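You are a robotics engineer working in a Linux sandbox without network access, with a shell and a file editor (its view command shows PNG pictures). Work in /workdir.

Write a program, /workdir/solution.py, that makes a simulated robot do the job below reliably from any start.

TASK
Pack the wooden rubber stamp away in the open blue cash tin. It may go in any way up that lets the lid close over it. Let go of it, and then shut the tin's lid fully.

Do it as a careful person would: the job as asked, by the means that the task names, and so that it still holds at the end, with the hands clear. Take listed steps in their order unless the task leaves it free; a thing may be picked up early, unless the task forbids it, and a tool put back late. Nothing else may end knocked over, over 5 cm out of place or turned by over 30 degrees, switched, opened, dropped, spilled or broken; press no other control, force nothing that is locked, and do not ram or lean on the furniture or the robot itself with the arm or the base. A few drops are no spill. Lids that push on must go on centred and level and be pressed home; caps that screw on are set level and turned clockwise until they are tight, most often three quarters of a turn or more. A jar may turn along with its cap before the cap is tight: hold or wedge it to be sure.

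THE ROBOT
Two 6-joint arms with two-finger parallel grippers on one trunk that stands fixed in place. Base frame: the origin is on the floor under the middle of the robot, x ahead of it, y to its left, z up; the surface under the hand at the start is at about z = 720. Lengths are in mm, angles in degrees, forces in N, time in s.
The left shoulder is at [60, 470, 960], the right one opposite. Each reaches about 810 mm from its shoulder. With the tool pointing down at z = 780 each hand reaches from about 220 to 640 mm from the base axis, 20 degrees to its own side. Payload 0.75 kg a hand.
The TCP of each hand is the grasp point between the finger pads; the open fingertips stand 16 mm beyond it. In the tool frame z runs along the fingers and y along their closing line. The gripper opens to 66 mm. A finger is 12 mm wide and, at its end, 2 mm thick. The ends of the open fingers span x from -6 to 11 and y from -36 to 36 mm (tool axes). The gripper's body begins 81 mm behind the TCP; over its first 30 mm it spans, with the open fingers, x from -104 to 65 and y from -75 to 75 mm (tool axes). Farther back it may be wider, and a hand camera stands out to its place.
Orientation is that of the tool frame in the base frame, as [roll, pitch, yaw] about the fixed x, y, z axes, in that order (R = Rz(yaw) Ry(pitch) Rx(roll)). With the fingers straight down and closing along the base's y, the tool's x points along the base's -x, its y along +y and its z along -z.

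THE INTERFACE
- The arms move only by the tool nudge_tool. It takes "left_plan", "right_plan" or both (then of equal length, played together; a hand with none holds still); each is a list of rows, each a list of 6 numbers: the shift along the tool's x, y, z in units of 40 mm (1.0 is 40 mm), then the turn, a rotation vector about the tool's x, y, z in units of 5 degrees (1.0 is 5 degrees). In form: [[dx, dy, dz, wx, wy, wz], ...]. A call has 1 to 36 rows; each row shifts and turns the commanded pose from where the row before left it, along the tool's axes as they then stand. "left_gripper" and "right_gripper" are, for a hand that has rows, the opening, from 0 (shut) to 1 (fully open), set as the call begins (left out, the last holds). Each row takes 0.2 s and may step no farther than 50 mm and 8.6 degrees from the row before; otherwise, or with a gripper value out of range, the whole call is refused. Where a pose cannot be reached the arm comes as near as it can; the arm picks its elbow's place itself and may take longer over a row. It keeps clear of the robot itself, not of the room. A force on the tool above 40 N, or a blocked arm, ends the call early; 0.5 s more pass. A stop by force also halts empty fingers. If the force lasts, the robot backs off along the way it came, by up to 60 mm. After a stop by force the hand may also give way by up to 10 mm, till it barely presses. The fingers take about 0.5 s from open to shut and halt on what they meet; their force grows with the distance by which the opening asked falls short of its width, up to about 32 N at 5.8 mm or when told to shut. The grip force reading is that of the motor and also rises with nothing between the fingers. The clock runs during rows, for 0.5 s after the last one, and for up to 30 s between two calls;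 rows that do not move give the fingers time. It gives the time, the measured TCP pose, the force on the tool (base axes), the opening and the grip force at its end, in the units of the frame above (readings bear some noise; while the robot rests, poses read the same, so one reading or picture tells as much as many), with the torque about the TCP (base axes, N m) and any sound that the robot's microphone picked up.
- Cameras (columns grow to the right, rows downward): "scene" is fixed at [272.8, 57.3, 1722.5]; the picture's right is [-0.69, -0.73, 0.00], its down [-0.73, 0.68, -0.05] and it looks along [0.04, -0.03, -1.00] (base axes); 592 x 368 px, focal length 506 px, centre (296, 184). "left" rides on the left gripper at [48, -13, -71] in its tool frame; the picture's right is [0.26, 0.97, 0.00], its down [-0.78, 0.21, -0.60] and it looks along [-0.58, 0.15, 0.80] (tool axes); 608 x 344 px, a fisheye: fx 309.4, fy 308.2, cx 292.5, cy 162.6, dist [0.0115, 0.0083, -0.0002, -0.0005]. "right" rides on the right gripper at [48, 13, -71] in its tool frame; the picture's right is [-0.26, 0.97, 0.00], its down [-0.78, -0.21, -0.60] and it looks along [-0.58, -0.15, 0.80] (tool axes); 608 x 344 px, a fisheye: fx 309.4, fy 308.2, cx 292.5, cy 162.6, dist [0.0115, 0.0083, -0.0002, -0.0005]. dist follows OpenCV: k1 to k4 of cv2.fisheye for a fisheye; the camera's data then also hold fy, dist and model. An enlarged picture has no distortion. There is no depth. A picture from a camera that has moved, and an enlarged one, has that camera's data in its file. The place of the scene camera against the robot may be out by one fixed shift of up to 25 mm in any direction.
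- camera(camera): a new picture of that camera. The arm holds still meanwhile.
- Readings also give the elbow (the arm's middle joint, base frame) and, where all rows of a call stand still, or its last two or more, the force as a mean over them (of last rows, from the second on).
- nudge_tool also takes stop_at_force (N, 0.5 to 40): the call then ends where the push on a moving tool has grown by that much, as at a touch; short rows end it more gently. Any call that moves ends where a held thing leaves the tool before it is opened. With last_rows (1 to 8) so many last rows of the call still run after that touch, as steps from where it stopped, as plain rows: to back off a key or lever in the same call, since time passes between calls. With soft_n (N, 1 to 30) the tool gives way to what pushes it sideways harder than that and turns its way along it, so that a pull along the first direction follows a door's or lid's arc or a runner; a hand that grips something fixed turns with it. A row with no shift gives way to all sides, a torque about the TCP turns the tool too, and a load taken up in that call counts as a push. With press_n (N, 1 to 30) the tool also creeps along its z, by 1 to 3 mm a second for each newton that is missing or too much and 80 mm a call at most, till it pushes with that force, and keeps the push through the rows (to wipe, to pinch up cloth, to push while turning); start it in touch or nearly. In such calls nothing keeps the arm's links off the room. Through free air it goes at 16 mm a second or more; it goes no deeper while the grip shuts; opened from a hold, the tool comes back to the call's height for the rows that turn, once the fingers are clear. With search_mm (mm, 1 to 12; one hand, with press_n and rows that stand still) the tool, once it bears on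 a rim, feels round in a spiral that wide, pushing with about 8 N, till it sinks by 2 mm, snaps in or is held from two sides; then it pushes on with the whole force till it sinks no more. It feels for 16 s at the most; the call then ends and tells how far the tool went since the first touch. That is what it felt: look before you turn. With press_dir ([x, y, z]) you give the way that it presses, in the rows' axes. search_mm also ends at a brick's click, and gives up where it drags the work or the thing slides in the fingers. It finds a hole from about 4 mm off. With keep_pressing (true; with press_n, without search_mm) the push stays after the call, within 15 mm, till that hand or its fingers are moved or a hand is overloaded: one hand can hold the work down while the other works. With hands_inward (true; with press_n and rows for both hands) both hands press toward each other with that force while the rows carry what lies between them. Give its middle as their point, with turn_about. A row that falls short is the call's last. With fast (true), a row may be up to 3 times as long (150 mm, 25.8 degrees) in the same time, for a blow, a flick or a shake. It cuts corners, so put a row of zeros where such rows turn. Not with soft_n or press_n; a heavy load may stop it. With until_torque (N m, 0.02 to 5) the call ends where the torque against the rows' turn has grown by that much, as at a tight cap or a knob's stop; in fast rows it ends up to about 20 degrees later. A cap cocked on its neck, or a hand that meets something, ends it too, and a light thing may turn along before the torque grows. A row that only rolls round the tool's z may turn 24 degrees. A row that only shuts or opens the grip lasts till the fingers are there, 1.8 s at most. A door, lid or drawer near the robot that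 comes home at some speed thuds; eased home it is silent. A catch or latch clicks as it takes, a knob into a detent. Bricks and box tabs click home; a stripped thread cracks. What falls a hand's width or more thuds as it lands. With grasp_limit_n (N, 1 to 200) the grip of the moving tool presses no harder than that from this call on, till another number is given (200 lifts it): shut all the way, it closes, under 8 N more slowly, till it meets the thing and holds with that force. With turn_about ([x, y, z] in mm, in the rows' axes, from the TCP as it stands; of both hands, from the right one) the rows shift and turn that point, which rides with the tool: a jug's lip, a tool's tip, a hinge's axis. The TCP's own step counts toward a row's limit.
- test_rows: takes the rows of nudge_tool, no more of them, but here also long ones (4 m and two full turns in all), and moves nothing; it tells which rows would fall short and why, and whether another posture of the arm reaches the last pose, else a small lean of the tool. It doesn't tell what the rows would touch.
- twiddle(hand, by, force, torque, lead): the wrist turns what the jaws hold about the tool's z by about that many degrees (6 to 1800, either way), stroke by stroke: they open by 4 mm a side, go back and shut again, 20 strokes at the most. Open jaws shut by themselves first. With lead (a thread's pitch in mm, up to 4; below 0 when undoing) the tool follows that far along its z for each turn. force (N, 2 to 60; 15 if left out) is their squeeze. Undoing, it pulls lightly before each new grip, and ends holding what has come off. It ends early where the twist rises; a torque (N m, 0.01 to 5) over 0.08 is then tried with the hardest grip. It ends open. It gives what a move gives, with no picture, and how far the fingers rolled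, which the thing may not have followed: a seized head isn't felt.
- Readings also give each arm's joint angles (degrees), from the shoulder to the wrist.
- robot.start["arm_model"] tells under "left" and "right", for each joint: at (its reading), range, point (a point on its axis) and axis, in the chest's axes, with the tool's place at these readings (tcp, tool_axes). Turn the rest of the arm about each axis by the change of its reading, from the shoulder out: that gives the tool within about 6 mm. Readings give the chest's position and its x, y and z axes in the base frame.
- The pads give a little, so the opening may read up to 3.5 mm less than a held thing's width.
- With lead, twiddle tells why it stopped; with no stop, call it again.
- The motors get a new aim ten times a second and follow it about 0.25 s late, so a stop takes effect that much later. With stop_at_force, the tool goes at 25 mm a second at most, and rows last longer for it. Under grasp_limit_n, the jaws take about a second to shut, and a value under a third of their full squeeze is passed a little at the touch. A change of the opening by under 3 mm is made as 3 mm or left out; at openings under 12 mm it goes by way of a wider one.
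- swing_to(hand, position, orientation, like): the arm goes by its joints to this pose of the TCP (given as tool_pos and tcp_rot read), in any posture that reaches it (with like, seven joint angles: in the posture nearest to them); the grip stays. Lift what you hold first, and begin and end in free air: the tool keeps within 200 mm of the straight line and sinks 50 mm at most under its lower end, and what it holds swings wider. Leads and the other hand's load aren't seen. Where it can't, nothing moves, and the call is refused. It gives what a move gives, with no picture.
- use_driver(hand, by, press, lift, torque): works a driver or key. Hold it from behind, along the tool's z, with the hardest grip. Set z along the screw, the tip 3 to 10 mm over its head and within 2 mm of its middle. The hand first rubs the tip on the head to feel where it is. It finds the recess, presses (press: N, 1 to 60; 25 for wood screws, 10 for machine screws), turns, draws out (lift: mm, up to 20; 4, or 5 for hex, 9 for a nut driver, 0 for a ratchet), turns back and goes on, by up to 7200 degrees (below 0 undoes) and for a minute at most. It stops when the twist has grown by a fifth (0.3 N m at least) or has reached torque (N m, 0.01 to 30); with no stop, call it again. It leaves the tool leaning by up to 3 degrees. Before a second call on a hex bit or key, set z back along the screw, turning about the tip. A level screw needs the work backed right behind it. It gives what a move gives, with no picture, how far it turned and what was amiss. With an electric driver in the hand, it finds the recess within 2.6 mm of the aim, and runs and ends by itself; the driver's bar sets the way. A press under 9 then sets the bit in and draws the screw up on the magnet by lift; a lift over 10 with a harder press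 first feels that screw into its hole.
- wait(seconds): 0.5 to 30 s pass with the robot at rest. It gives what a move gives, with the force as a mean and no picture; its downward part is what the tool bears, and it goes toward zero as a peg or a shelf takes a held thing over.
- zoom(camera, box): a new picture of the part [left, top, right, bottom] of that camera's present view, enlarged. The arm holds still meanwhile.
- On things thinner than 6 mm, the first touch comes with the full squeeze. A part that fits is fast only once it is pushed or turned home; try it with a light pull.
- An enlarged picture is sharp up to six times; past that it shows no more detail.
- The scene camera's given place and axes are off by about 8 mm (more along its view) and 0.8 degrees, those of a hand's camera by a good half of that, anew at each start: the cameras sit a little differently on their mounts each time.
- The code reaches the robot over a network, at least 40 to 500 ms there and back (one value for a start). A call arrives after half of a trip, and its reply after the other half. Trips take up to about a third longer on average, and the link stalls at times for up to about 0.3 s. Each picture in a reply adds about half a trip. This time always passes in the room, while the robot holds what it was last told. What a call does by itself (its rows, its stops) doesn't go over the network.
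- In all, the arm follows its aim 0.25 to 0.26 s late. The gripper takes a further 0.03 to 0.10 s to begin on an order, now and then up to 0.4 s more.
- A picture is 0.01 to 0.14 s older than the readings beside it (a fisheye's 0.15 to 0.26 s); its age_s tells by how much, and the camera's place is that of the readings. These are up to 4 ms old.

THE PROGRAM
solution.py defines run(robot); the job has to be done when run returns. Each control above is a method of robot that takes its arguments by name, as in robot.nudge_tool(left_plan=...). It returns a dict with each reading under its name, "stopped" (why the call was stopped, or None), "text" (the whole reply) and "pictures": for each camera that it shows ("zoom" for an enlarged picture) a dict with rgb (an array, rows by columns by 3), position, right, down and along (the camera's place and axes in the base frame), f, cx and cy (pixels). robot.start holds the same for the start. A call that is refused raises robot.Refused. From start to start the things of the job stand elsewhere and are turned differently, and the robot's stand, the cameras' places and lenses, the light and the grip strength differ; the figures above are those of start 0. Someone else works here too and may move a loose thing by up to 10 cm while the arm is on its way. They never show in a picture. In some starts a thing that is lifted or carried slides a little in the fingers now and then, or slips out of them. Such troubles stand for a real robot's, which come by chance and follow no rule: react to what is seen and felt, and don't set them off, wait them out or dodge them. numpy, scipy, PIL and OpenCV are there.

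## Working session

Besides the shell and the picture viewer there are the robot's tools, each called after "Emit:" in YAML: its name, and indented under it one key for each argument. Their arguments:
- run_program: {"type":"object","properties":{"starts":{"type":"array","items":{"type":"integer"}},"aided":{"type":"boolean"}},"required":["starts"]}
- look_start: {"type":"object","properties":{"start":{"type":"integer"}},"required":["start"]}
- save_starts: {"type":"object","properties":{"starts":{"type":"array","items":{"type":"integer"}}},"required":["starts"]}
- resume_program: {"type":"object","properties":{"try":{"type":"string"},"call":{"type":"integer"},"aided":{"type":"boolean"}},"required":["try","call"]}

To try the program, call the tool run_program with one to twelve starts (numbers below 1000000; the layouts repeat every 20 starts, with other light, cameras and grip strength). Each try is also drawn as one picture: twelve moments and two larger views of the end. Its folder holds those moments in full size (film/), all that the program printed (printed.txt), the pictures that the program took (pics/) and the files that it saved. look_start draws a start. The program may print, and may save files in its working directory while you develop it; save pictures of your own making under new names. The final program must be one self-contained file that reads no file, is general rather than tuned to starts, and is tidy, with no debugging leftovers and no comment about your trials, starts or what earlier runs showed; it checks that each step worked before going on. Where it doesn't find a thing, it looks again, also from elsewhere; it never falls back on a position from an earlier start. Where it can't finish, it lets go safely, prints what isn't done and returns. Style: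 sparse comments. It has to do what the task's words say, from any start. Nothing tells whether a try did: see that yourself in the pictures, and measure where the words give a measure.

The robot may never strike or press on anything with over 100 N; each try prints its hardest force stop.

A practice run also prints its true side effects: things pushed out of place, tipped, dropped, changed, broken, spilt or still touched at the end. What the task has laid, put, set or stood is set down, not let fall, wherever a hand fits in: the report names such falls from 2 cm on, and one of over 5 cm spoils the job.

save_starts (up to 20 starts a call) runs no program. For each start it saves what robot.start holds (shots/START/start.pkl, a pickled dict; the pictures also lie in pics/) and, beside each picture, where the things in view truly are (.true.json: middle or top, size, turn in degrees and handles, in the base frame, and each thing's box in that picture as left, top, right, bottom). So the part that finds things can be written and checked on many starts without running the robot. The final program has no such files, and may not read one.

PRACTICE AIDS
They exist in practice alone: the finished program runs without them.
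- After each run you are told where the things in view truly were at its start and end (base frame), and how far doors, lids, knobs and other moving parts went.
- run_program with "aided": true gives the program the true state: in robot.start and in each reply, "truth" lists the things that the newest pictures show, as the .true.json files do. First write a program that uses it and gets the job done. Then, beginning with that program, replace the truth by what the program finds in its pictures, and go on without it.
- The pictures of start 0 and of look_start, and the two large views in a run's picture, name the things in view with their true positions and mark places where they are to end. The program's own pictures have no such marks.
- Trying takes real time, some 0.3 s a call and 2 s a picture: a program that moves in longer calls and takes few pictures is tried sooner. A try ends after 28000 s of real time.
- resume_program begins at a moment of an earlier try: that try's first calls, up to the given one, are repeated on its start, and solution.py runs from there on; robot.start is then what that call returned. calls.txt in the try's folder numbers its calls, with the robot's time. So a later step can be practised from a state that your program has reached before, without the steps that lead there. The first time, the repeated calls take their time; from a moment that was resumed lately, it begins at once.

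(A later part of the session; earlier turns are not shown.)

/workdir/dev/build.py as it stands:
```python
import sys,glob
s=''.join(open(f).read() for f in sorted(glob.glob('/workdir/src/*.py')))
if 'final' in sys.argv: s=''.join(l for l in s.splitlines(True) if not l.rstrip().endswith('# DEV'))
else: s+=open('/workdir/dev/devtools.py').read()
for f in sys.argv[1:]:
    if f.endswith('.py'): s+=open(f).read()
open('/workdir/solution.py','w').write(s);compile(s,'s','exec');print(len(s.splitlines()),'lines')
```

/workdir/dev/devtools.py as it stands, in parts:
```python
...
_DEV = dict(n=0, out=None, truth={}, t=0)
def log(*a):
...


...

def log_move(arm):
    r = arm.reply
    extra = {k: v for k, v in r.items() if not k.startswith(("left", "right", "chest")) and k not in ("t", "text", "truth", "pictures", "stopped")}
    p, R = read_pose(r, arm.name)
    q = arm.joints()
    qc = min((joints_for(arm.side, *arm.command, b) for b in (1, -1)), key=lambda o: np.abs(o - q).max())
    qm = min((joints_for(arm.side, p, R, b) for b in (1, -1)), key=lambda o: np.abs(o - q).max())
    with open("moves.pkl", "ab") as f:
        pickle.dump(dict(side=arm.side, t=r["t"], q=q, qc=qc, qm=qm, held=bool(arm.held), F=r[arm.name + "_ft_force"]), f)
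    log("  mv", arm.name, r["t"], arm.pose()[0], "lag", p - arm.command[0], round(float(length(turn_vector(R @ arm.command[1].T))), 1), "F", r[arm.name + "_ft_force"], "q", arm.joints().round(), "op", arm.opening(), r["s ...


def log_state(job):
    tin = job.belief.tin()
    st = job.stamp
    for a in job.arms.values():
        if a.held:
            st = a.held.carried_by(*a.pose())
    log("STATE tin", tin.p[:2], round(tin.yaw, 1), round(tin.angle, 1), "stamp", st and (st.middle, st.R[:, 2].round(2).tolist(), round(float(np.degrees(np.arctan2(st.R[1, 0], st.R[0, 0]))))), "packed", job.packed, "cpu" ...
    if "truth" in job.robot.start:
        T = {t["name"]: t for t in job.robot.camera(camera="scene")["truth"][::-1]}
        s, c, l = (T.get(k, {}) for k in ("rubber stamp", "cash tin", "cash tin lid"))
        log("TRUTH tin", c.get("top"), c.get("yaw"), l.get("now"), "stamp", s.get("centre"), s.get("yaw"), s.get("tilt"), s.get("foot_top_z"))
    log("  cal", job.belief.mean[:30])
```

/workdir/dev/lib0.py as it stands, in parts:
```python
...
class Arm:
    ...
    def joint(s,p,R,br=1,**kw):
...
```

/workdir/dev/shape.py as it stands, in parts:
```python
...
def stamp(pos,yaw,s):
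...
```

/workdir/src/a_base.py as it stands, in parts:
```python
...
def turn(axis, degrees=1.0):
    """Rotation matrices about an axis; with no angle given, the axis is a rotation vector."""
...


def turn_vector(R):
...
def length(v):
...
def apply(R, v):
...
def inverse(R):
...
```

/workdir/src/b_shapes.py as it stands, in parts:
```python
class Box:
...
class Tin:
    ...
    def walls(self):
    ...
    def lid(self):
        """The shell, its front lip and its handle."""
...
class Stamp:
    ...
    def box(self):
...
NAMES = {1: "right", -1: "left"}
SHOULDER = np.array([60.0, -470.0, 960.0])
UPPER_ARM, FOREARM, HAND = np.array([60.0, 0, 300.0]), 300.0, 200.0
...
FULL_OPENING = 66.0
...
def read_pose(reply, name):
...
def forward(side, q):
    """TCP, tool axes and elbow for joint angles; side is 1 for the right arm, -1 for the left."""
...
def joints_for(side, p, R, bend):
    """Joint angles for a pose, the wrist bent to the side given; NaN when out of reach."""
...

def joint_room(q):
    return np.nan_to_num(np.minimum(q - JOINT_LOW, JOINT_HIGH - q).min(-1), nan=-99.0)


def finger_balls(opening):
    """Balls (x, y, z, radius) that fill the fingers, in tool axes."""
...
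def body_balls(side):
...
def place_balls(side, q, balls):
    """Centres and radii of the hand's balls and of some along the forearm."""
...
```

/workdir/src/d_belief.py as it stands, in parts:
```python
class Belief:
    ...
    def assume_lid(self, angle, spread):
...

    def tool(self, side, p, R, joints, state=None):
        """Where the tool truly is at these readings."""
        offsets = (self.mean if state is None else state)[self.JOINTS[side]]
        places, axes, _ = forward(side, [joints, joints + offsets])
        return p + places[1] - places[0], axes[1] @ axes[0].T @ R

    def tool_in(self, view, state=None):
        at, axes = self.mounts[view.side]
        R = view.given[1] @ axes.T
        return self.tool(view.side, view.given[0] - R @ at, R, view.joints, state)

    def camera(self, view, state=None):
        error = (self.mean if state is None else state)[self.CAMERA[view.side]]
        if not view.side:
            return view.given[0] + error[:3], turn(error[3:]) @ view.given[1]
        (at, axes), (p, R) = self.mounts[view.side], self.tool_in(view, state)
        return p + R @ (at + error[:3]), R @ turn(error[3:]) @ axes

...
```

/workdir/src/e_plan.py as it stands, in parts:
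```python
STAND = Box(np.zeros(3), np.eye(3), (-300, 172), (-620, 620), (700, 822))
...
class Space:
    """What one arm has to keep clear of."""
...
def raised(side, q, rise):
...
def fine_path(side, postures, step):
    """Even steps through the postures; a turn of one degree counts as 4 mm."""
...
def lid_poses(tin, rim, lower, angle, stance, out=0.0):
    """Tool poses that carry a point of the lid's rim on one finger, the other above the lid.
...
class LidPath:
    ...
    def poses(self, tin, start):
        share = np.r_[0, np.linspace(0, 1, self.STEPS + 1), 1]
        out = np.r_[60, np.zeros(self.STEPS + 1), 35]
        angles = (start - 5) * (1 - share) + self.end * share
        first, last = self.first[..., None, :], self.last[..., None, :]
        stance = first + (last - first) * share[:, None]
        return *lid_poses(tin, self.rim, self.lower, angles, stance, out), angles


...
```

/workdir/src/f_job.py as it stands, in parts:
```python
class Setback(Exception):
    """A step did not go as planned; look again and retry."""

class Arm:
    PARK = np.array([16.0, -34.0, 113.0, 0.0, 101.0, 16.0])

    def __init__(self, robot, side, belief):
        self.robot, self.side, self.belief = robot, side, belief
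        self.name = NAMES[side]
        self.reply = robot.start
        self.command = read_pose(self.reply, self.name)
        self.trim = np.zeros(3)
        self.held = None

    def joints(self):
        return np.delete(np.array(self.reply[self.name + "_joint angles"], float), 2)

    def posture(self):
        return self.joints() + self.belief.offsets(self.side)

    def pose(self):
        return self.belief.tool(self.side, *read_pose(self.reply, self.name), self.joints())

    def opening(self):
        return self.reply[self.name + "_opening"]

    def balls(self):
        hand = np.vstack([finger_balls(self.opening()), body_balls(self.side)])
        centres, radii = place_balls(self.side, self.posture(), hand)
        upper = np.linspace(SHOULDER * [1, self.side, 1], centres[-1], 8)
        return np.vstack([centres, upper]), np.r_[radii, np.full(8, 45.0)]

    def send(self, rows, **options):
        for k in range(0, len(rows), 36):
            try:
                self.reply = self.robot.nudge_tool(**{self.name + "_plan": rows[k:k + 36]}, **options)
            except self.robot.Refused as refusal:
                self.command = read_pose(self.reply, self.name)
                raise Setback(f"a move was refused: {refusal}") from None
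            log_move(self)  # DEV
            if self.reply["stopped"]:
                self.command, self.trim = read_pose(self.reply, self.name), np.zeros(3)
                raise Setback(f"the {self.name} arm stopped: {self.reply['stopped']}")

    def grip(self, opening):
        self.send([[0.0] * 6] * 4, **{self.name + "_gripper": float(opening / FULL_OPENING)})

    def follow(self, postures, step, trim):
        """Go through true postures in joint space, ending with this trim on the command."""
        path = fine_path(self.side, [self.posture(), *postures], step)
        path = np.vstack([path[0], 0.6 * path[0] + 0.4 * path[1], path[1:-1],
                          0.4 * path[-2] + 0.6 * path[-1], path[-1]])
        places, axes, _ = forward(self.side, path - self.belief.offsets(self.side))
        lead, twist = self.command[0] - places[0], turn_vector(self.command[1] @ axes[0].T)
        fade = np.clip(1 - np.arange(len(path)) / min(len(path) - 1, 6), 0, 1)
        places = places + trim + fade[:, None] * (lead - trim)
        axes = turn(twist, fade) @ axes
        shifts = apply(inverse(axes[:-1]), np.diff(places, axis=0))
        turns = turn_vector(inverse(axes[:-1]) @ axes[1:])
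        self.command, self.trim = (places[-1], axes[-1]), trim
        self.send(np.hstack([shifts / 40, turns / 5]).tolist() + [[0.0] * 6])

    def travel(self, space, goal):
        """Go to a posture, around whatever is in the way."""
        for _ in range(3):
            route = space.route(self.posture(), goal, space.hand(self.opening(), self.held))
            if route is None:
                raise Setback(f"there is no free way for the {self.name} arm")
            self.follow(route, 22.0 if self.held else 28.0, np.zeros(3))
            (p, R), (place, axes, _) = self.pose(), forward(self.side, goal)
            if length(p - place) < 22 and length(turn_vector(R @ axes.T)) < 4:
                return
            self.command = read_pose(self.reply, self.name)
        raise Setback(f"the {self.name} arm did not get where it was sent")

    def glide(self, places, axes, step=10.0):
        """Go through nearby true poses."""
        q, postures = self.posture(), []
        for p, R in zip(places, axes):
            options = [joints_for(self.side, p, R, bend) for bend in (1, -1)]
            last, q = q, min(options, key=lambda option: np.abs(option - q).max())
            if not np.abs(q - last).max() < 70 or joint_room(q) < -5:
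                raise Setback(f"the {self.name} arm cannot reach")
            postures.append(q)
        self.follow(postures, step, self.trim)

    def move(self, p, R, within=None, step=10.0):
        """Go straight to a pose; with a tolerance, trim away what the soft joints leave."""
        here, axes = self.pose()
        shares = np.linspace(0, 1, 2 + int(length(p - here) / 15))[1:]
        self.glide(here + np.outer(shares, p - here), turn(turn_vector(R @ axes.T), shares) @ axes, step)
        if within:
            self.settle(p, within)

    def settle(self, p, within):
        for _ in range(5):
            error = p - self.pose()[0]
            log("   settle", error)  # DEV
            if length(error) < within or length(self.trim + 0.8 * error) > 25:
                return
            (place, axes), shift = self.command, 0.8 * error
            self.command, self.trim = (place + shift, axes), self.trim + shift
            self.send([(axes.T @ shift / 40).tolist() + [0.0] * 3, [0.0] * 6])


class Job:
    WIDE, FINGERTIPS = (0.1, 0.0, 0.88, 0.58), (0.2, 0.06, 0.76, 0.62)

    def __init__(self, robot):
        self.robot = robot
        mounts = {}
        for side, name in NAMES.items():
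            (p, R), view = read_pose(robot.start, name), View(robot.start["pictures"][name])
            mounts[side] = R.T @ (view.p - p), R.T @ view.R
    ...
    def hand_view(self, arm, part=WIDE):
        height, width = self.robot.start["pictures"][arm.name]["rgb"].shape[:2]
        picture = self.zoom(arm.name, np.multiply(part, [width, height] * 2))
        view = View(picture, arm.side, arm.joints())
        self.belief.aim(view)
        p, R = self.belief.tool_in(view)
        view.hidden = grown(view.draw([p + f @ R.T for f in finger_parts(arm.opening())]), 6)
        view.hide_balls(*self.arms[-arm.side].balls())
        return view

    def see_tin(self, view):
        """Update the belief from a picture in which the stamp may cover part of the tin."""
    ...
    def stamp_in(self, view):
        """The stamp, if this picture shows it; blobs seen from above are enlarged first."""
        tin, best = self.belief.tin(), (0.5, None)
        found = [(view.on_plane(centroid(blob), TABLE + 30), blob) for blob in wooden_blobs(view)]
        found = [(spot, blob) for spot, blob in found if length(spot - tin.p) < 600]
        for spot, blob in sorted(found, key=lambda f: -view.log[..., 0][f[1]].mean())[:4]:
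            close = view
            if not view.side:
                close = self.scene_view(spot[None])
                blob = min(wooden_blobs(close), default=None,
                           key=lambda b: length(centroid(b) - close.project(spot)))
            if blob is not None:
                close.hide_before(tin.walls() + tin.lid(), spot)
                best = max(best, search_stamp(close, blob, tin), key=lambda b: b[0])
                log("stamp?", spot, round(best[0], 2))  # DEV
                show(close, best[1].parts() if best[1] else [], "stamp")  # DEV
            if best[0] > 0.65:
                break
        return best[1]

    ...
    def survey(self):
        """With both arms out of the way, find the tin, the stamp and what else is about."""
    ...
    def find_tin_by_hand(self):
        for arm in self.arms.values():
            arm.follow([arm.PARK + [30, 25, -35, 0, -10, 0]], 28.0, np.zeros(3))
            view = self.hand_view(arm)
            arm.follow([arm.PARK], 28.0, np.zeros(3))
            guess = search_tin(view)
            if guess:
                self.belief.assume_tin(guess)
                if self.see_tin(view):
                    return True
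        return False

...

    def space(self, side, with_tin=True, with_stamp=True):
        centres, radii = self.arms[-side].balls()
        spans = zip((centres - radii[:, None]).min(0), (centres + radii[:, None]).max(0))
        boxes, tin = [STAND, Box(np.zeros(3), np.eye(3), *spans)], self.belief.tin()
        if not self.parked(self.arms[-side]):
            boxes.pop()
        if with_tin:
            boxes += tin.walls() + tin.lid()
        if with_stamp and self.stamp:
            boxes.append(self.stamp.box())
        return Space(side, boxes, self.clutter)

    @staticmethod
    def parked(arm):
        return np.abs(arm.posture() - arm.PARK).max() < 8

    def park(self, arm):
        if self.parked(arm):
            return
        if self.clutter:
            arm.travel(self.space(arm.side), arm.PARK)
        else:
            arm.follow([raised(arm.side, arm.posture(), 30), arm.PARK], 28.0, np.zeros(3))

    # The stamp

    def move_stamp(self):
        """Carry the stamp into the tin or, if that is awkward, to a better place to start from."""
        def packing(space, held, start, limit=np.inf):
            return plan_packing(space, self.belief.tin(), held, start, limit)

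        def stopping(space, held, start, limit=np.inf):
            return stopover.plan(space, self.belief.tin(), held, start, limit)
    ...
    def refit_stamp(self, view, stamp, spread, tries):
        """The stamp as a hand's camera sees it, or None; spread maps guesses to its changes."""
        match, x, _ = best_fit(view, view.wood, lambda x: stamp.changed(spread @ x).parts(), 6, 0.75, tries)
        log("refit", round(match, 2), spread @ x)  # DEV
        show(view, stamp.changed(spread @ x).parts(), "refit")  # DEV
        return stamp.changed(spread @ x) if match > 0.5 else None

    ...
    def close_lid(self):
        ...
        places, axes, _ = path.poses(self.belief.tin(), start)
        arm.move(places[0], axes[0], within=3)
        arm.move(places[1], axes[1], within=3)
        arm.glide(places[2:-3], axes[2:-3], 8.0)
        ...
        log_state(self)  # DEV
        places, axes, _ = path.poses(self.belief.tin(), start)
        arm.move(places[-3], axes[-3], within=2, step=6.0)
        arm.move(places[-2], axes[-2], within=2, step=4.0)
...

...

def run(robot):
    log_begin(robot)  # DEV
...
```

View /workdir/dev/v.png

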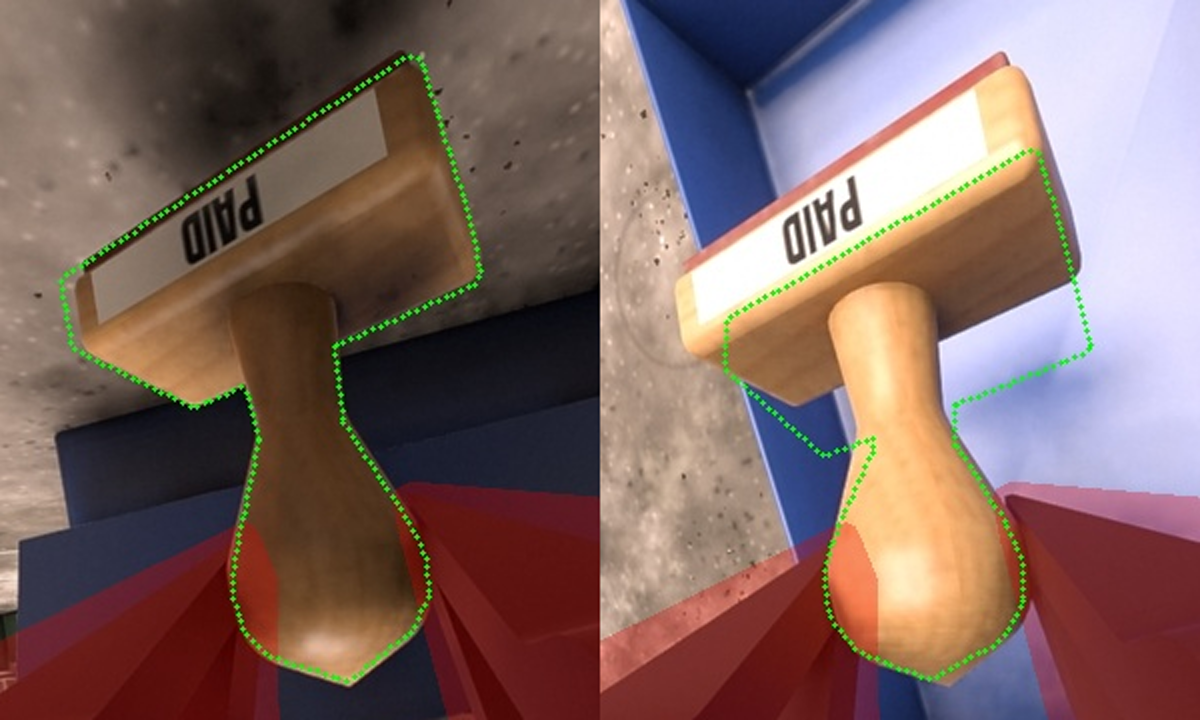

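```bash
cd /workdir && cp -r src src_v1 && python3 - <<'E'
import re
s=open('src/b_shapes.py').read()
s=s.replace('''def joint_room(q):''','''def nearest_joints(side, p, R, like):
    options = [joints_for(side, p, R, bend) for bend in (1, -1)]
    return min(options, key=lambda q: np.abs(q - like).max())


def joint_room(q):''')
open('src/b_shapes.py','w').write(s)

s=open('src/d_belief.py').read()
a=s.index('    def tool(self, side');b=s.index('    def camera(self')
s=s[:a]+'''    def tool_in(self, view, state=None):
        """Where the tool truly was when its camera took this picture."""
        offsets = (self.mean if state is None else state)[self.JOINTS[view.side]]
        return forward(view.side, view.joints + offsets)[:2]

'''+s[b:]
open('src/d_belief.py','w').write(s)

s=open('src/f_job.py').read()
a=s.index('class Arm:');b=s.index('class Job:')
s=s[:a]+'''class Arm:
    """One arm, steered in joint space. Postures and poses are the true ones, not the readings."""

    PARK = np.array([16.0, -34.0, 113.0, 0.0, 101.0, 16.0])

    def __init__(self, robot, side, belief):
        self.robot, self.side, self.belief = robot, side, belief
        self.name, self.held = NAMES[side], None
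        self.read(robot.start)
        self.command, self.in_step = self.joints, True

    def read(self, reply):
        self.reply, self.opening = reply, reply[self.name + "_opening"]
        told = np.delete(np.array(reply[self.name + "_joint angles"], float), 2)
        solved = nearest_joints(self.side, *read_pose(reply, self.name), told)
        self.joints = solved if np.abs(solved - told).max() < 6 else told

    def posture(self):
        return self.joints + self.belief.offsets(self.side)

    def pose(self):
        return forward(self.side, self.posture())[:2]

    def parked(self):
        return np.abs(self.posture() - self.PARK).max() < 10

    def balls(self):
        hand = np.vstack([finger_balls(self.opening), body_balls(self.side)])
        centres, radii = place_balls(self.side, self.posture(), hand)
        upper = np.linspace(SHOULDER * [1, self.side, 1], centres[-1], 8)
        return np.vstack([centres, upper]), np.r_[radii, np.full(8, 45.0)]

    def send(self, rows, **options):
        for k in range(0, len(rows), 36):
            try:
                self.read(self.robot.nudge_tool(**{self.name + "_plan": rows[k:k + 36]}, **options))
                log_move(self)  # DEV
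                trouble = self.reply["stopped"]
            except self.robot.Refused as refusal:
                trouble = f"refused: {refusal}"
            if trouble:
                self.command, self.in_step = self.joints, False
                raise Setback(f"{self.name} arm: {trouble}")

    def get_in_step(self):
        """After a stop the commanded pose is unknown; a swing sets it to the measured one."""
        pose = {"position": self.reply[self.name + "_tool_pos"],
                "orientation": self.reply[self.name + "_tcp_rot"],
                "like": self.reply[self.name + "_joint angles"]}
        self.in_step = True
        self.read(self.robot.swing_to(hand=self.name, **pose))
        self.command = self.joints

    def grip(self, opening):
        self.send([[0.0] * 6] * 4, **{self.name + "_gripper": float(opening / FULL_OPENING)})

    def with_lead(self, path):
        """Commands that run ahead of a path by the play that friction leaves in each joint."""
        lead, commands = self.command - path[0], [self.command]
        for q, change in zip(path[1:], np.diff(path, axis=0)):
            reach = UPPER_ARM[0] + FOREARM * np.sin(np.radians([q[1], q[1] + q[2]])).sum()
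            wanted = np.where(change > 0, [0.15, 0.0012 * reach, 0.3, 0.2, 0.2, 0.2],
                              [-0.15, -0.004 * reach, -0.1, -0.2, -0.3, -0.2])
            span = np.where((wanted - lead) * change > 0, 0.4, 4.0)
            lead = lead + (wanted - lead) * np.minimum(np.abs(change) / span, 1)
            commands.append(q + lead)
        return np.array(commands)

    def follow(self, postures, step):
        """Go through postures in steps of this size, easing in and out."""
        path = fine_path(self.side, [self.posture(), *postures], step)
        if len(path) > 2:
            path = np.vstack([path[0], 0.6 * path[0] + 0.4 * path[1], path[1:-1],
                              0.4 * path[-2] + 0.6 * path[-1], path[-1]])
        commands = self.with_lead(path - self.belief.offsets(self.side))
        commands = np.vstack([commands[0]] + [fine_path(self.side, pair, 32.0)[1:]
                                              for pair in zip(commands, commands[1:])])
        places, axes, _ = forward(self.side, commands)
        shifts = apply(inverse(axes[:-1]), np.diff(places, axis=0))
        turns = turn_vector(inverse(axes[:-1]) @ axes[1:])
        self.command = commands[-1]
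        self.send(np.hstack([shifts / 40, turns / 5]).tolist() + [[0.0] * 6])
        log("     err", self.pose()[0] - forward(self.side, postures[-1])[0], (self.posture() - postures[-1]))  # DEV

    def travel(self, space, goal):
        """Go to a posture, around whatever is in the way."""
        for _ in range(3):
            route = space.route(self.posture(), goal, space.hand(self.opening, self.held))
            if route is None:
                raise Setback(f"there is no free way for the {self.name} arm")
            self.follow(route, 22.0 if self.held else 28.0)
            (p, R), (place, axes, _) = self.pose(), forward(self.side, goal)
            if length(p - place) < 25 and length(turn_vector(R @ axes.T)) < 5:
                return
            self.command, self.in_step = self.joints, False
        raise Setback(f"the {self.name} arm did not get where it was sent")

    def glide(self, places, axes, step=10.0):
        """Go through nearby poses."""
        postures = [self.posture()]
        for p, R in zip(places, axes):
            q = nearest_joints(self.side, p, R, postures[-1])
            if not np.abs(q - postures[-1]).max() < 70 or joint_room(q) < -5:
                raise Setback(f"the {self.name} arm cannot reach")
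            postures.append(q)
        self.follow(postures[1:], step)

    def move(self, p, R, within=np.inf, step=10.0):
        """Go straight to a pose, and correct what the soft joints leave beyond the tolerance."""
        here, axes = self.pose()
        shares = np.linspace(0, 1, 2 + int(length(p - here) / 15))[1:]
        self.glide(here + np.outer(shares, p - here), turn(turn_vector(R @ axes.T), shares) @ axes, step)
        allowance = 25.0
        for _ in range(5):
            error = length(p - self.pose()[0])
            allowance -= error
            if error < within or allowance < 0:
                break
            self.glide([p], [self.pose()[1]])


'''+s[b:]
s=s.replace('arm.opening()','arm.opening')
a=s.index('    def space(self');b=s.index('    # The stamp')
s=s[:a]+'''    def space(self, side, with_tin=True, with_stamp=True):
        boxes, tin, other = [STAND], self.belief.tin(), self.arms[-side]
        if other.parked():
            centres, radii = other.balls()
            spans = zip((centres - radii[:, None]).min(0), (centres + radii[:, None]).max(0))
            boxes.append(Box(np.zeros(3), np.eye(3), *spans))
        if with_tin:
            boxes += tin.walls() + tin.lid()
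        if with_stamp and self.stamp:
            boxes.append(self.stamp.box())
        return Space(side, boxes, self.clutter)

    def park(self, arm):
        if not arm.parked() and self.clutter:
            arm.travel(self.space(arm.side), arm.PARK)
        elif not arm.parked():
            arm.follow([raised(arm.side, arm.posture(), 30), arm.PARK], 28.0)
        if not arm.in_step:
            arm.get_in_step()

'''+s[b:]
s=s.replace(", 28.0, np.zeros(3))",", 28.0)")
s=s.replace('''        log("refit", round(match, 2), spread @ x)  # DEV
''','''        log("refit", round(match, 2), spread @ x)  # DEV
        dump("refit", view, stamp=stamp, spread=spread, tries=tries)  # DEV
''')
s=s.replace('''                log("stamp?", spot, round(best[0], 2))  # DEV
''','''                log("stamp?", spot, round(best[0], 2))  # DEV
                dump("search", close, blob=blob, tin=tin)  # DEV
''')
a=s.index('        arm.move(places[-3], axes[-3]');b=s.index('def run(robot)')
s=s[:a]+'''        arm.glide(places[-3:-1], axes[-3:-1], 6.0)
        arm.move(places[-2], axes[-2], within=2, step=4.0)
        self.belief.assume_lid(angles[-2], 3)  # DEV
        self.see_tin(self.hand_view(arm))  # DEV
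        log("wanted angle", angles[-2])  # DEV
        log_state(self)  # DEV
        out = places[-1] - places[-2]
        arm.move(places[-2] + 0.5 * out, axes[-1], step=3.0)
        arm.move(places[-1], axes[-1])
        self.belief.assume_lid(0, 4)
        self.see_tin(self.hand_view(arm))
        log_state(self)  # DEV
        self.shut = self.belief.tin().angle < 1.2

    def work(self):
        for _ in range(6):
            try:
                self.survey()
                if self.shut:
                    return
                if self.packed:
                    self.close_lid()
                else:
                    self.move_stamp()
            except Setback as setback:
                print("setback:", setback)
                log("SETBACK", setback)  # DEV
                for arm in self.arms.values():
                    if arm.held and arm.opening < 8:
                        arm.held = None
                    elif arm.held:
                        return


'''+s[b:]
open('src/f_job.py','w').write(s)

s=open('src/e_plan.py').read()
s=s.replace('''        out = np.r_[60, np.zeros(self.STEPS + 1), 35]
''','''        out = np.r_[60, np.zeros(self.STEPS + 1), 50]
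''')
s=s.replace('''        return *lid_poses(tin, self.rim, self.lower, angles, stance, out), angles
''','''        places, axes = lid_poses(tin, self.rim, self.lower, angles, stance, out)
        places[..., -1, 2] += 10
        return places, axes, angles
''')
open('src/e_plan.py','w').write(s)

s=open('dev/devtools.py').read()
a=s.index('def log_move');b=s.index('def log_state')
s=s[:a]+'''def log_move(arm):
    r = arm.reply
    extra = {k: v for k, v in r.items() if not k.startswith(("left", "right", "chest")) and k not in ("t", "text", "truth", "pictures", "stopped")}
    log("  mv", arm.name, r["t"], arm.pose()[0], "F", r[arm.name + "_ft_force"], "q", arm.joints.round(), "op", arm.opening, r["stopped"] or "", ("EXTRA", extra) if extra else "")


def dump(tag, v, **kw):
    if not _DEV["out"]:
        return
    d = dict(jpg=cv2.imencode(".png", v.rgb)[1], p=v.p, R=v.R, f=v.f, centre=v.centre, side=v.side, hidden=np.packbits(v.hidden))
    for k, x in kw.items():
        d[k] = (x.p, x.R) if isinstance(x, Stamp) else (x.p, x.yaw, x.angle) if isinstance(x, Tin) else x
    _DEV["t"] += 1
    pickle.dump(d, open(f"v{_DEV['t']:02d}_{tag}.pkl", "wb"))


'''+s[b:]
open('dev/devtools.py','w').write(s)
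E
cat > dev/brief.sh <<'E'
#!/bin/bash
# usage: brief.sh PATTERN dirs...
p=$1; shift
for d in "$@"; do echo "== $d"; grep -E "$p" $d/out.txt | sed 's/array//g; s/np.float64//g; s/  */ /g' | cut -c1-${W:-170}; done
E
chmod +x dev/brief.sh; python3 dev/build.py
```

```text
1483 lines
```

Emit:
run_program:
  starts: [4,5,6,7,8,9]
  aided: true

```text
start 4: the program crashed; ended at 15 s after 7 calls; force stops 0; side effects: none; picture: runs/011_start4/film.png
truly, at the start (base frame, mm): rubber stamp middle [323.0, -177.0, 759.0], turned -5.0 degrees; cash tin top [524.0, 87.0, 724.0], turned 30.0 degrees; cash tin lid middle [589.0, -26.0, 854.0], turned to 105.0 degrees (shut 0.0, open 105.0); bench scale tare button middle [464.0, 325.0, 739.0], slid to -0.0 (shut 0.0, open 2.0); cash tin middle [524.0, 87.0, 746.0], turned 30.0 degrees; bench scale middle [550.0, 380.0, 729.0], turned -90.0 degrees
truly, at the end (base frame, mm): rubber stamp middle [323.0, -177.0, 759.0], turned -5.0 degrees; cash tin top [524.0, 87.0, 724.0], turned 30.0 degrees; cash tin lid middle [589.0, -26.0, 854.0], turned to 105.0 degrees (shut 0.0, open 105.0); cash tin middle [524.0, 87.0, 746.0], turned 30.0 degrees; dial middle [590.0, -165.0, 768.0], turned to 0.0 degrees (shut 0.0, open 355.0); kitchen timer middle [590.0, -165.0, 737.0], turned -90.0 degrees; ink pad middle [510.0, -290.0, 728.0], turned -90.0 degrees; bench scale tare button middle [464.0, 325.0, 739.0], slid to -0.0 (shut 0.0, open 2.0); desk fan vanes middle [821.0, -224.0, 985.0], turned to 0.0 degrees (shut 0.0, open 180.0)
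truly, parts that move: cash tin lid turns from 0 (shut) to 105 (open) degrees: 105 at the start, 105 to 105 on the way, 105 at the end; bench scale tare button slides from 0 (shut) to 2 (open) mm: -0 at the start, -0 to -0 on the way, -0 at the end; dial turns from 0 (shut) to 355 (open) degrees: 0 at the start, 0 to 0 on the way, 0 at the end; desk fan vanes turns from 0 (shut) to 180 (open) degrees: 0 at the start, 0 to 0 on the way, 0 at the end
Traceback (most recent call last):
  File "solution.py", line 1423, in run
    Job(robot).work()
    ~~~~~~~~~~~~~~~^^
  File "solution.py", line 1404, in work
    self.survey()
    ~~~~~~~~~~~^^
  File "solution.py", line 1218, in survey
    self.calibrate()
    ~~~~~~~~~~~~~~^^
  File "solution.py", line 1203, in calibrate
    self.belief.see_fingers(self.hand_view(arm, self.FINGERTIPS), arm.opening)
                            ~~~~~~~~~~~~~~^^^^^^^^^^^^^^^^^^^^^^
  File "solution.py", line 1100, in hand_view
    view = View(picture, arm.side, arm.joints())
                                   ~~~~~~~~~~^^
TypeError: 'numpy.ndarray' object is not callable

start 5: the program crashed; ended at 16 s after 7 calls; force stops 0; side effects: none; picture: runs/011_start5/film.png
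truly, at the start (base frame, mm): rubber stamp middle [513.0, -163.0, 759.0], turned 104.0 degrees; cash tin top [588.0, 151.0, 724.0], turned -177.0 degrees; cash tin lid middle [582.0, 281.0, 854.0], turned to 105.0 degrees (shut 0.0, open 105.0); bench scale tare button middle [514.0, 325.0, 739.0], slid to -0.0 (shut 0.0, open 2.0); dial middle [640.0, -165.0, 768.0], turned to 0.0 degrees (shut 0.0, open 355.0); cash tin middle [588.0, 151.0, 746.0], turned -177.0 degrees; ink pad middle [560.0, -290.0, 728.0], turned -90.0 degrees; kitchen timer middle [640.0, -165.0, 737.0], turned -90.0 degrees
truly, at the end (base frame, mm): rubber stamp middle [513.0, -163.0, 759.0], turned 104.0 degrees; cash tin top [588.0, 151.0, 724.0], turned -177.0 degrees; cash tin lid middle [582.0, 281.0, 854.0], turned to 105.0 degrees (shut 0.0, open 105.0); dial middle [640.0, -165.0, 768.0], turned to 0.0 degrees (shut 0.0, open 355.0); cash tin middle [588.0, 151.0, 746.0], turned -177.0 degrees; kitchen timer middle [640.0, -165.0, 737.0], turned -90.0 degrees; ink pad middle [560.0, -290.0, 728.0], turned -90.0 degrees; bench scale tare button middle [514.0, 325.0, 739.0], slid to -0.0 (shut 0.0, open 2.0); desk fan vanes middle [871.0, -224.0, 985.0], turned to 0.0 degrees (shut 0.0, open 180.0)
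truly, parts that move: cash tin lid turns from 0 (shut) to 105 (open) degrees: 105 at the start, 105 to 105 on the way, 105 at the end; bench scale tare button slides from 0 (shut) to 2 (open) mm: -0 at the start, -0 to -0 on the way, -0 at the end; dial turns from 0 (shut) to 355 (open) degrees: 0 at the start, 0 to 0 on the way, 0 at the end; desk fan vanes turns from 0 (shut) to 180 (open) degrees: 0 at the start, 0 to 0 on the way, 0 at the end
Traceback (most recent call last):
  File "solution.py", line 1423, in run
    Job(robot).work()
    ~~~~~~~~~~~~~~~^^
  File "solution.py", line 1404, in work
    self.survey()
    ~~~~~~~~~~~^^
  File "solution.py", line 1218, in survey
    self.calibrate()
    ~~~~~~~~~~~~~~^^
  File "solution.py", line 1203, in calibrate
    self.belief.see_fingers(self.hand_view(arm, self.FINGERTIPS), arm.opening)
                            ~~~~~~~~~~~~~~^^^^^^^^^^^^^^^^^^^^^^
  File "solution.py", line 1100, in hand_view
    view = View(picture, arm.side, arm.joints())
                                   ~~~~~~~~~~^^
TypeError: 'numpy.ndarray' object is not callable

start 6: the program crashed; ended at 15 s after 7 calls; force stops 0; side effects: none; picture: runs/011_start6/film.png
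truly, at the start (base frame, mm): rubber stamp middle [262.0, -58.0, 759.0], turned 0.0 degrees; cash tin top [409.0, 177.0, 724.0], turned 176.0 degrees; cash tin lid middle [417.0, 307.0, 854.0], turned to 105.0 degrees (shut 0.0, open 105.0); bench scale tare button middle [464.0, 375.0, 739.0], slid to -0.0 (shut 0.0, open 2.0); cash tin middle [409.0, 177.0, 746.0], turned 176.0 degrees; plant mister trigger middle [652.0, 630.0, 900.0], turned to -0.0 degrees (shut 0.0, open 20.0); dial middle [590.0, -115.0, 768.0], turned to 0.0 degrees (shut 0.0, open 355.0); bench scale middle [550.0, 430.0, 729.0], turned -90.0 degrees; ink pad middle [510.0, -240.0, 728.0], turned -90.0 degrees; kitchen timer middle [590.0, -115.0, 737.0], turned -90.0 degrees
truly, at the end (base frame, mm): rubber stamp middle [262.0, -58.0, 759.0], turned 0.0 degrees; cash tin top [409.0, 177.0, 724.0], turned 176.0 degrees; cash tin lid middle [417.0, 307.0, 854.0], turned to 105.0 degrees (shut 0.0, open 105.0); cash tin middle [409.0, 177.0, 746.0], turned 176.0 degrees; dial middle [590.0, -115.0, 768.0], turned to 0.0 degrees (shut 0.0, open 355.0); kitchen timer middle [590.0, -115.0, 737.0], turned -90.0 degrees; bench scale tare button middle [464.0, 375.0, 739.0], slid to -0.0 (shut 0.0, open 2.0); ink pad middle [510.0, -240.0, 728.0], turned -90.0 degrees
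truly, parts that move: cash tin lid turns from 0 (shut) to 105 (open) degrees: 105 at the start, 105 to 105 on the way, 105 at the end; bench scale tare button slides from 0 (shut) to 2 (open) mm: -0 at the start, -0 to -0 on the way, -0 at the end; plant mister trigger turns from 0 (shut) to 20 (open) degrees: -0 at the start, -0 to -0 on the way, -0 at the end; dial turns from 0 (shut) to 355 (open) degrees: 0 at the start, 0 to 0 on the way, 0 at the end
Traceback (most recent call last):
  File "solution.py", line 1423, in run
    Job(robot).work()
    ~~~~~~~~~~~~~~~^^
  File "solution.py", line 1404, in work
    self.survey()
    ~~~~~~~~~~~^^
  File "solution.py", line 1218, in survey
    self.calibrate()
    ~~~~~~~~~~~~~~^^
  File "solution.py", line 1203, in calibrate
    self.belief.see_fingers(self.hand_view(arm, self.FINGERTIPS), arm.opening)
                            ~~~~~~~~~~~~~~^^^^^^^^^^^^^^^^^^^^^^
  File "solution.py", line 1100, in hand_view
    view = View(picture, arm.side, arm.joints())
                                   ~~~~~~~~~~^^
TypeError: 'numpy.ndarray' object is not callable

start 7: the program crashed; ended at 17 s after 7 calls; force stops 0; side effects: none; picture: runs/011_start7/film.png
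truly, at the start (base frame, mm): rubber stamp middle [377.0, -159.0, 759.0], turned -111.0 degrees; cash tin top [421.0, 187.0, 724.0], turned -175.0 degrees; cash tin lid middle [409.0, 317.0, 854.0], turned to 105.0 degrees (shut 0.0, open 105.0); cash tin middle [421.0, 187.0, 746.0], turned -175.0 degrees; bench scale tare button middle [464.0, 375.0, 739.0], slid to -0.0 (shut 0.0, open 2.0); dial middle [590.0, -115.0, 768.0], turned to 0.0 degrees (shut 0.0, open 355.0); kitchen timer middle [590.0, -115.0, 737.0], turned -90.0 degrees; ink pad middle [510.0, -240.0, 728.0], turned -90.0 degrees
truly, at the end (base frame, mm): rubber stamp middle [377.0, -159.0, 759.0], turned -111.0 degrees; cash tin top [421.0, 187.0, 724.0], turned -175.0 degrees; cash tin lid middle [409.0, 317.0, 854.0], turned to 105.0 degrees (shut 0.0, open 105.0); cash tin middle [421.0, 187.0, 746.0], turned -175.0 degrees; dial middle [590.0, -115.0, 768.0], turned to 0.0 degrees (shut 0.0, open 355.0); bench scale tare button middle [464.0, 375.0, 739.0], slid to -0.0 (shut 0.0, open 2.0); kitchen timer middle [590.0, -115.0, 737.0], turned -90.0 degrees
truly, parts that move: cash tin lid turns from 0 (shut) to 105 (open) degrees: 105 at the start, 105 to 105 on the way, 105 at the end; bench scale tare button slides from 0 (shut) to 2 (open) mm: -0 at the start, -0 to -0 on the way, -0 at the end; dial turns from 0 (shut) to 355 (open) degrees: 0 at the start, 0 to 0 on the way, 0 at the end
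Traceback (most recent call last):
  File "solution.py", line 1423, in run
    Job(robot).work()
    ~~~~~~~~~~~~~~~^^
  File "solution.py", line 1404, in work
    self.survey()
    ~~~~~~~~~~~^^
  File "solution.py", line 1218, in survey
    self.calibrate()
    ~~~~~~~~~~~~~~^^
  File "solution.py", line 1203, in calibrate
    self.belief.see_fingers(self.hand_view(arm, self.FINGERTIPS), arm.opening)
                            ~~~~~~~~~~~~~~^^^^^^^^^^^^^^^^^^^^^^
  File "solution.py", line 1100, in hand_view
    view = View(picture, arm.side, arm.joints())
                                   ~~~~~~~~~~^^
TypeError: 'numpy.ndarray' object is not callable

start 8: the program crashed; ended at 14 s after 7 calls; force stops 0; side effects: none; picture: runs/011_start8/film.png
truly, at the start (base frame, mm): rubber stamp middle [306.0, -205.0, 759.0], turned -119.0 degrees; cash tin top [539.0, -53.0, 724.0], turned -5.0 degrees; cash tin lid middle [527.0, -183.0, 854.0], turned to 105.0 degrees (shut 0.0, open 105.0); cash tin middle [539.0, -53.0, 746.0], turned -5.0 degrees; dial middle [590.0, -215.0, 768.0], turned to 0.0 degrees (shut 0.0, open 355.0); bench scale tare button middle [464.0, 275.0, 739.0], slid to -0.0 (shut 0.0, open 2.0); ink pad middle [510.0, -340.0, 728.0], turned -90.0 degrees
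truly, at the end (base frame, mm): rubber stamp middle [306.0, -205.0, 759.0], turned -119.0 degrees; cash tin top [539.0, -53.0, 724.0], turned -5.0 degrees; cash tin lid middle [527.0, -183.0, 854.0], turned to 105.0 degrees (shut 0.0, open 105.0); cash tin middle [539.0, -53.0, 746.0], turned -5.0 degrees; ink pad middle [510.0, -340.0, 728.0], turned -90.0 degrees; desk fan vanes middle [821.0, -274.0, 985.0], turned to 0.0 degrees (shut 0.0, open 180.0); bench scale tare button middle [464.0, 275.0, 739.0], slid to -0.0 (shut 0.0, open 2.0); desk fan speed dial middle [814.0, -247.0, 767.0], turned to 0.0 degrees (shut 0.0, open 120.0); desk fan middle [831.0, -315.0, 919.0], turned -166.0 degrees
truly, parts that move: cash tin lid turns from 0 (shut) to 105 (open) degrees: 105 at the start, 105 to 105 on the way, 105 at the end; dial turns from 0 (shut) to 355 (open) degrees: 0 at the start, 0 to 0 on the way, 0 at the end; bench scale tare button slides from 0 (shut) to 2 (open) mm: -0 at the start, -0 to -0 on the way, -0 at the end; desk fan vanes turns from 0 (shut) to 180 (open) degrees: 0 at the start, 0 to 0 on the way, 0 at the end; desk fan speed dial turns from 0 (shut) to 120 (open) degrees: 0 at the start, 0 to 0 on the way, 0 at the end
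Traceback (most recent call last):
  File "solution.py", line 1423, in run
    Job(robot).work()
    ~~~~~~~~~~~~~~~^^
  File "solution.py", line 1404, in work
    self.survey()
    ~~~~~~~~~~~^^
  File "solution.py", line 1218, in survey
    self.calibrate()
    ~~~~~~~~~~~~~~^^
  File "solution.py", line 1203, in calibrate
    self.belief.see_fingers(self.hand_view(arm, self.FINGERTIPS), arm.opening)
                            ~~~~~~~~~~~~~~^^^^^^^^^^^^^^^^^^^^^^
  File "solution.py", line 1100, in hand_view
    view = View(picture, arm.side, arm.joints())
                                   ~~~~~~~~~~^^
TypeError: 'numpy.ndarray' object is not callable

start 9: the program crashed; ended at 14 s after 7 calls; force stops 0; side effects: none; picture: runs/011_start9/film.png
truly, at the start (base frame, mm): rubber stamp middle [519.0, -157.0, 759.0], turned -67.0 degrees; cash tin top [551.0, 89.0, 724.0], turned 150.0 degrees; cash tin lid middle [615.0, 202.0, 854.0], turned to 105.0 degrees (shut 0.0, open 105.0); cash tin middle [551.0, 89.0, 746.0], turned 150.0 degrees; bench scale tare button middle [514.0, 325.0, 739.0], slid to -0.0 (shut 0.0, open 2.0); dial middle [640.0, -165.0, 768.0], turned to 0.0 degrees (shut 0.0, open 355.0); ink pad middle [560.0, -290.0, 728.0], turned -90.0 degrees; kitchen timer middle [640.0, -165.0, 737.0], turned -90.0 degrees
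truly, at the end (base frame, mm): rubber stamp middle [519.0, -157.0, 759.0], turned -67.0 degrees; cash tin top [551.0, 89.0, 724.0], turned 150.0 degrees; cash tin lid middle [615.0, 202.0, 854.0], turned to 105.0 degrees (shut 0.0, open 105.0); cash tin middle [551.0, 89.0, 746.0], turned 150.0 degrees; dial middle [640.0, -165.0, 768.0], turned to 0.0 degrees (shut 0.0, open 355.0); kitchen timer middle [640.0, -165.0, 737.0], turned -90.0 degrees; ink pad middle [560.0, -290.0, 728.0], turned -90.0 degrees; desk fan vanes middle [871.0, -224.0, 985.0], turned to 0.0 degrees (shut 0.0, open 180.0); bench scale tare button middle [514.0, 325.0, 739.0], slid to -0.0 (shut 0.0, open 2.0)
truly, parts that move: cash tin lid turns from 0 (shut) to 105 (open) degrees: 105 at the start, 105 to 105 on the way, 105 at the end; bench scale tare button slides from 0 (shut) to 2 (open) mm: -0 at the start, -0 to -0 on the way, -0 at the end; dial turns from 0 (shut) to 355 (open) degrees: 0 at the start, 0 to 0 on the way, 0 at the end; desk fan vanes turns from 0 (shut) to 180 (open) degrees: 0 at the start, 0 to 0 on the way, 0 at the end
Traceback (most recent call last):
  File "solution.py", line 1423, in run
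    Job(robot).work()
    ~~~~~~~~~~~~~~~^^
  File "solution.py", line 1404, in work
    self.survey()
    ~~~~~~~~~~~^^
  File "solution.py", line 1218, in survey
    self.calibrate()
    ~~~~~~~~~~~~~~^^
  File "solution.py", line 1203, in calibrate
    self.belief.see_fingers(self.hand_view(arm, self.FINGERTIPS), arm.opening)
                            ~~~~~~~~~~~~~~^^^^^^^^^^^^^^^^^^^^^^
  File "solution.py", line 1100, in hand_view
    view = View(picture, arm.side, arm.joints())
                                   ~~~~~~~~~~^^
TypeError: 'numpy.ndarray' object is not callable
```

```bash
cd /workdir && sed -i 's/arm.joints())/arm.joints)/' src/f_job.py && grep -n "joints()\|opening()\|\.trim\|self.parked" src/*.py dev/devtools.py; python3 dev/build.py; python3 -m pyflakes solution.py 2>&1 | head
```

```text
src/e_plan.py:163:    return space.cost(q, space.hand(stamp.approach_opening())).max(1) + chain_cost(q), q
src/f_job.py:363:        if abs(arm.opening - self.stamp.approach_opening()) > 3:
src/f_job.py:364:            arm.grip(self.stamp.approach_opening())
1483 lines
python3.13: No module named pyflakes
```

Emit:
run_program:
  starts: [5]
  aided: true

```text
start 5: the program ran to its end; ended at 199 s after 98 calls; force stops 0; side effects: none; picture: runs/012_start5/film.png
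truly, at the start (base frame, mm): rubber stamp middle [513.0, -163.0, 759.0], turned 104.0 degrees; cash tin top [588.0, 151.0, 724.0], turned -177.0 degrees; cash tin lid middle [582.0, 281.0, 854.0], turned to 105.0 degrees (shut 0.0, open 105.0); bench scale tare button middle [514.0, 325.0, 739.0], slid to -0.0 (shut 0.0, open 2.0); dial middle [640.0, -165.0, 768.0], turned to 0.0 degrees (shut 0.0, open 355.0); cash tin middle [588.0, 151.0, 746.0], turned -177.0 degrees; ink pad middle [560.0, -290.0, 728.0], turned -90.0 degrees; kitchen timer middle [640.0, -165.0, 737.0], turned -90.0 degrees
truly, at the end (base frame, mm): rubber stamp middle [580.0, 161.0, 740.0], turned -72.0 degrees; cash tin top [589.0, 150.0, 724.0], turned -177.0 degrees; cash tin lid middle [589.0, 147.0, 796.0], turned to -0.0 degrees (shut 0.0, open 105.0)
truly, parts that move: cash tin lid turns from 0 (shut) to 105 (open) degrees: 105 at the start, -0 to 105 on the way, -0 at the end; bench scale tare button slides from 0 (shut) to 2 (open) mm: -0 at the start, -0 to -0 on the way, -0 at the end; dial turns from 0 (shut) to 355 (open) degrees: 0 at the start, 0 to 0 on the way, 0 at the end; desk fan vanes turns from 0 (shut) to 180 (open) degrees: 0 at the start, 0 to 0 on the way, 0 at the end; thermostat dial turns from 0 (shut) to 180 (open) degrees: 0 at the start, 0 to 0 on the way, 0 at the end; plant mister trigger turns from 0 (shut) to 20 (open) degrees: -0 at the start, -0 to -0 on the way, -0 at the end; desk fan speed dial turns from 0 (shut) to 120 (open) degrees: 0 at the start, 0 to 0 on the way, 0 at the end; printer power key slides from 0 (shut) to 4 (open) mm: -0 at the start, -0 to -0 on the way, -0 at the end
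```

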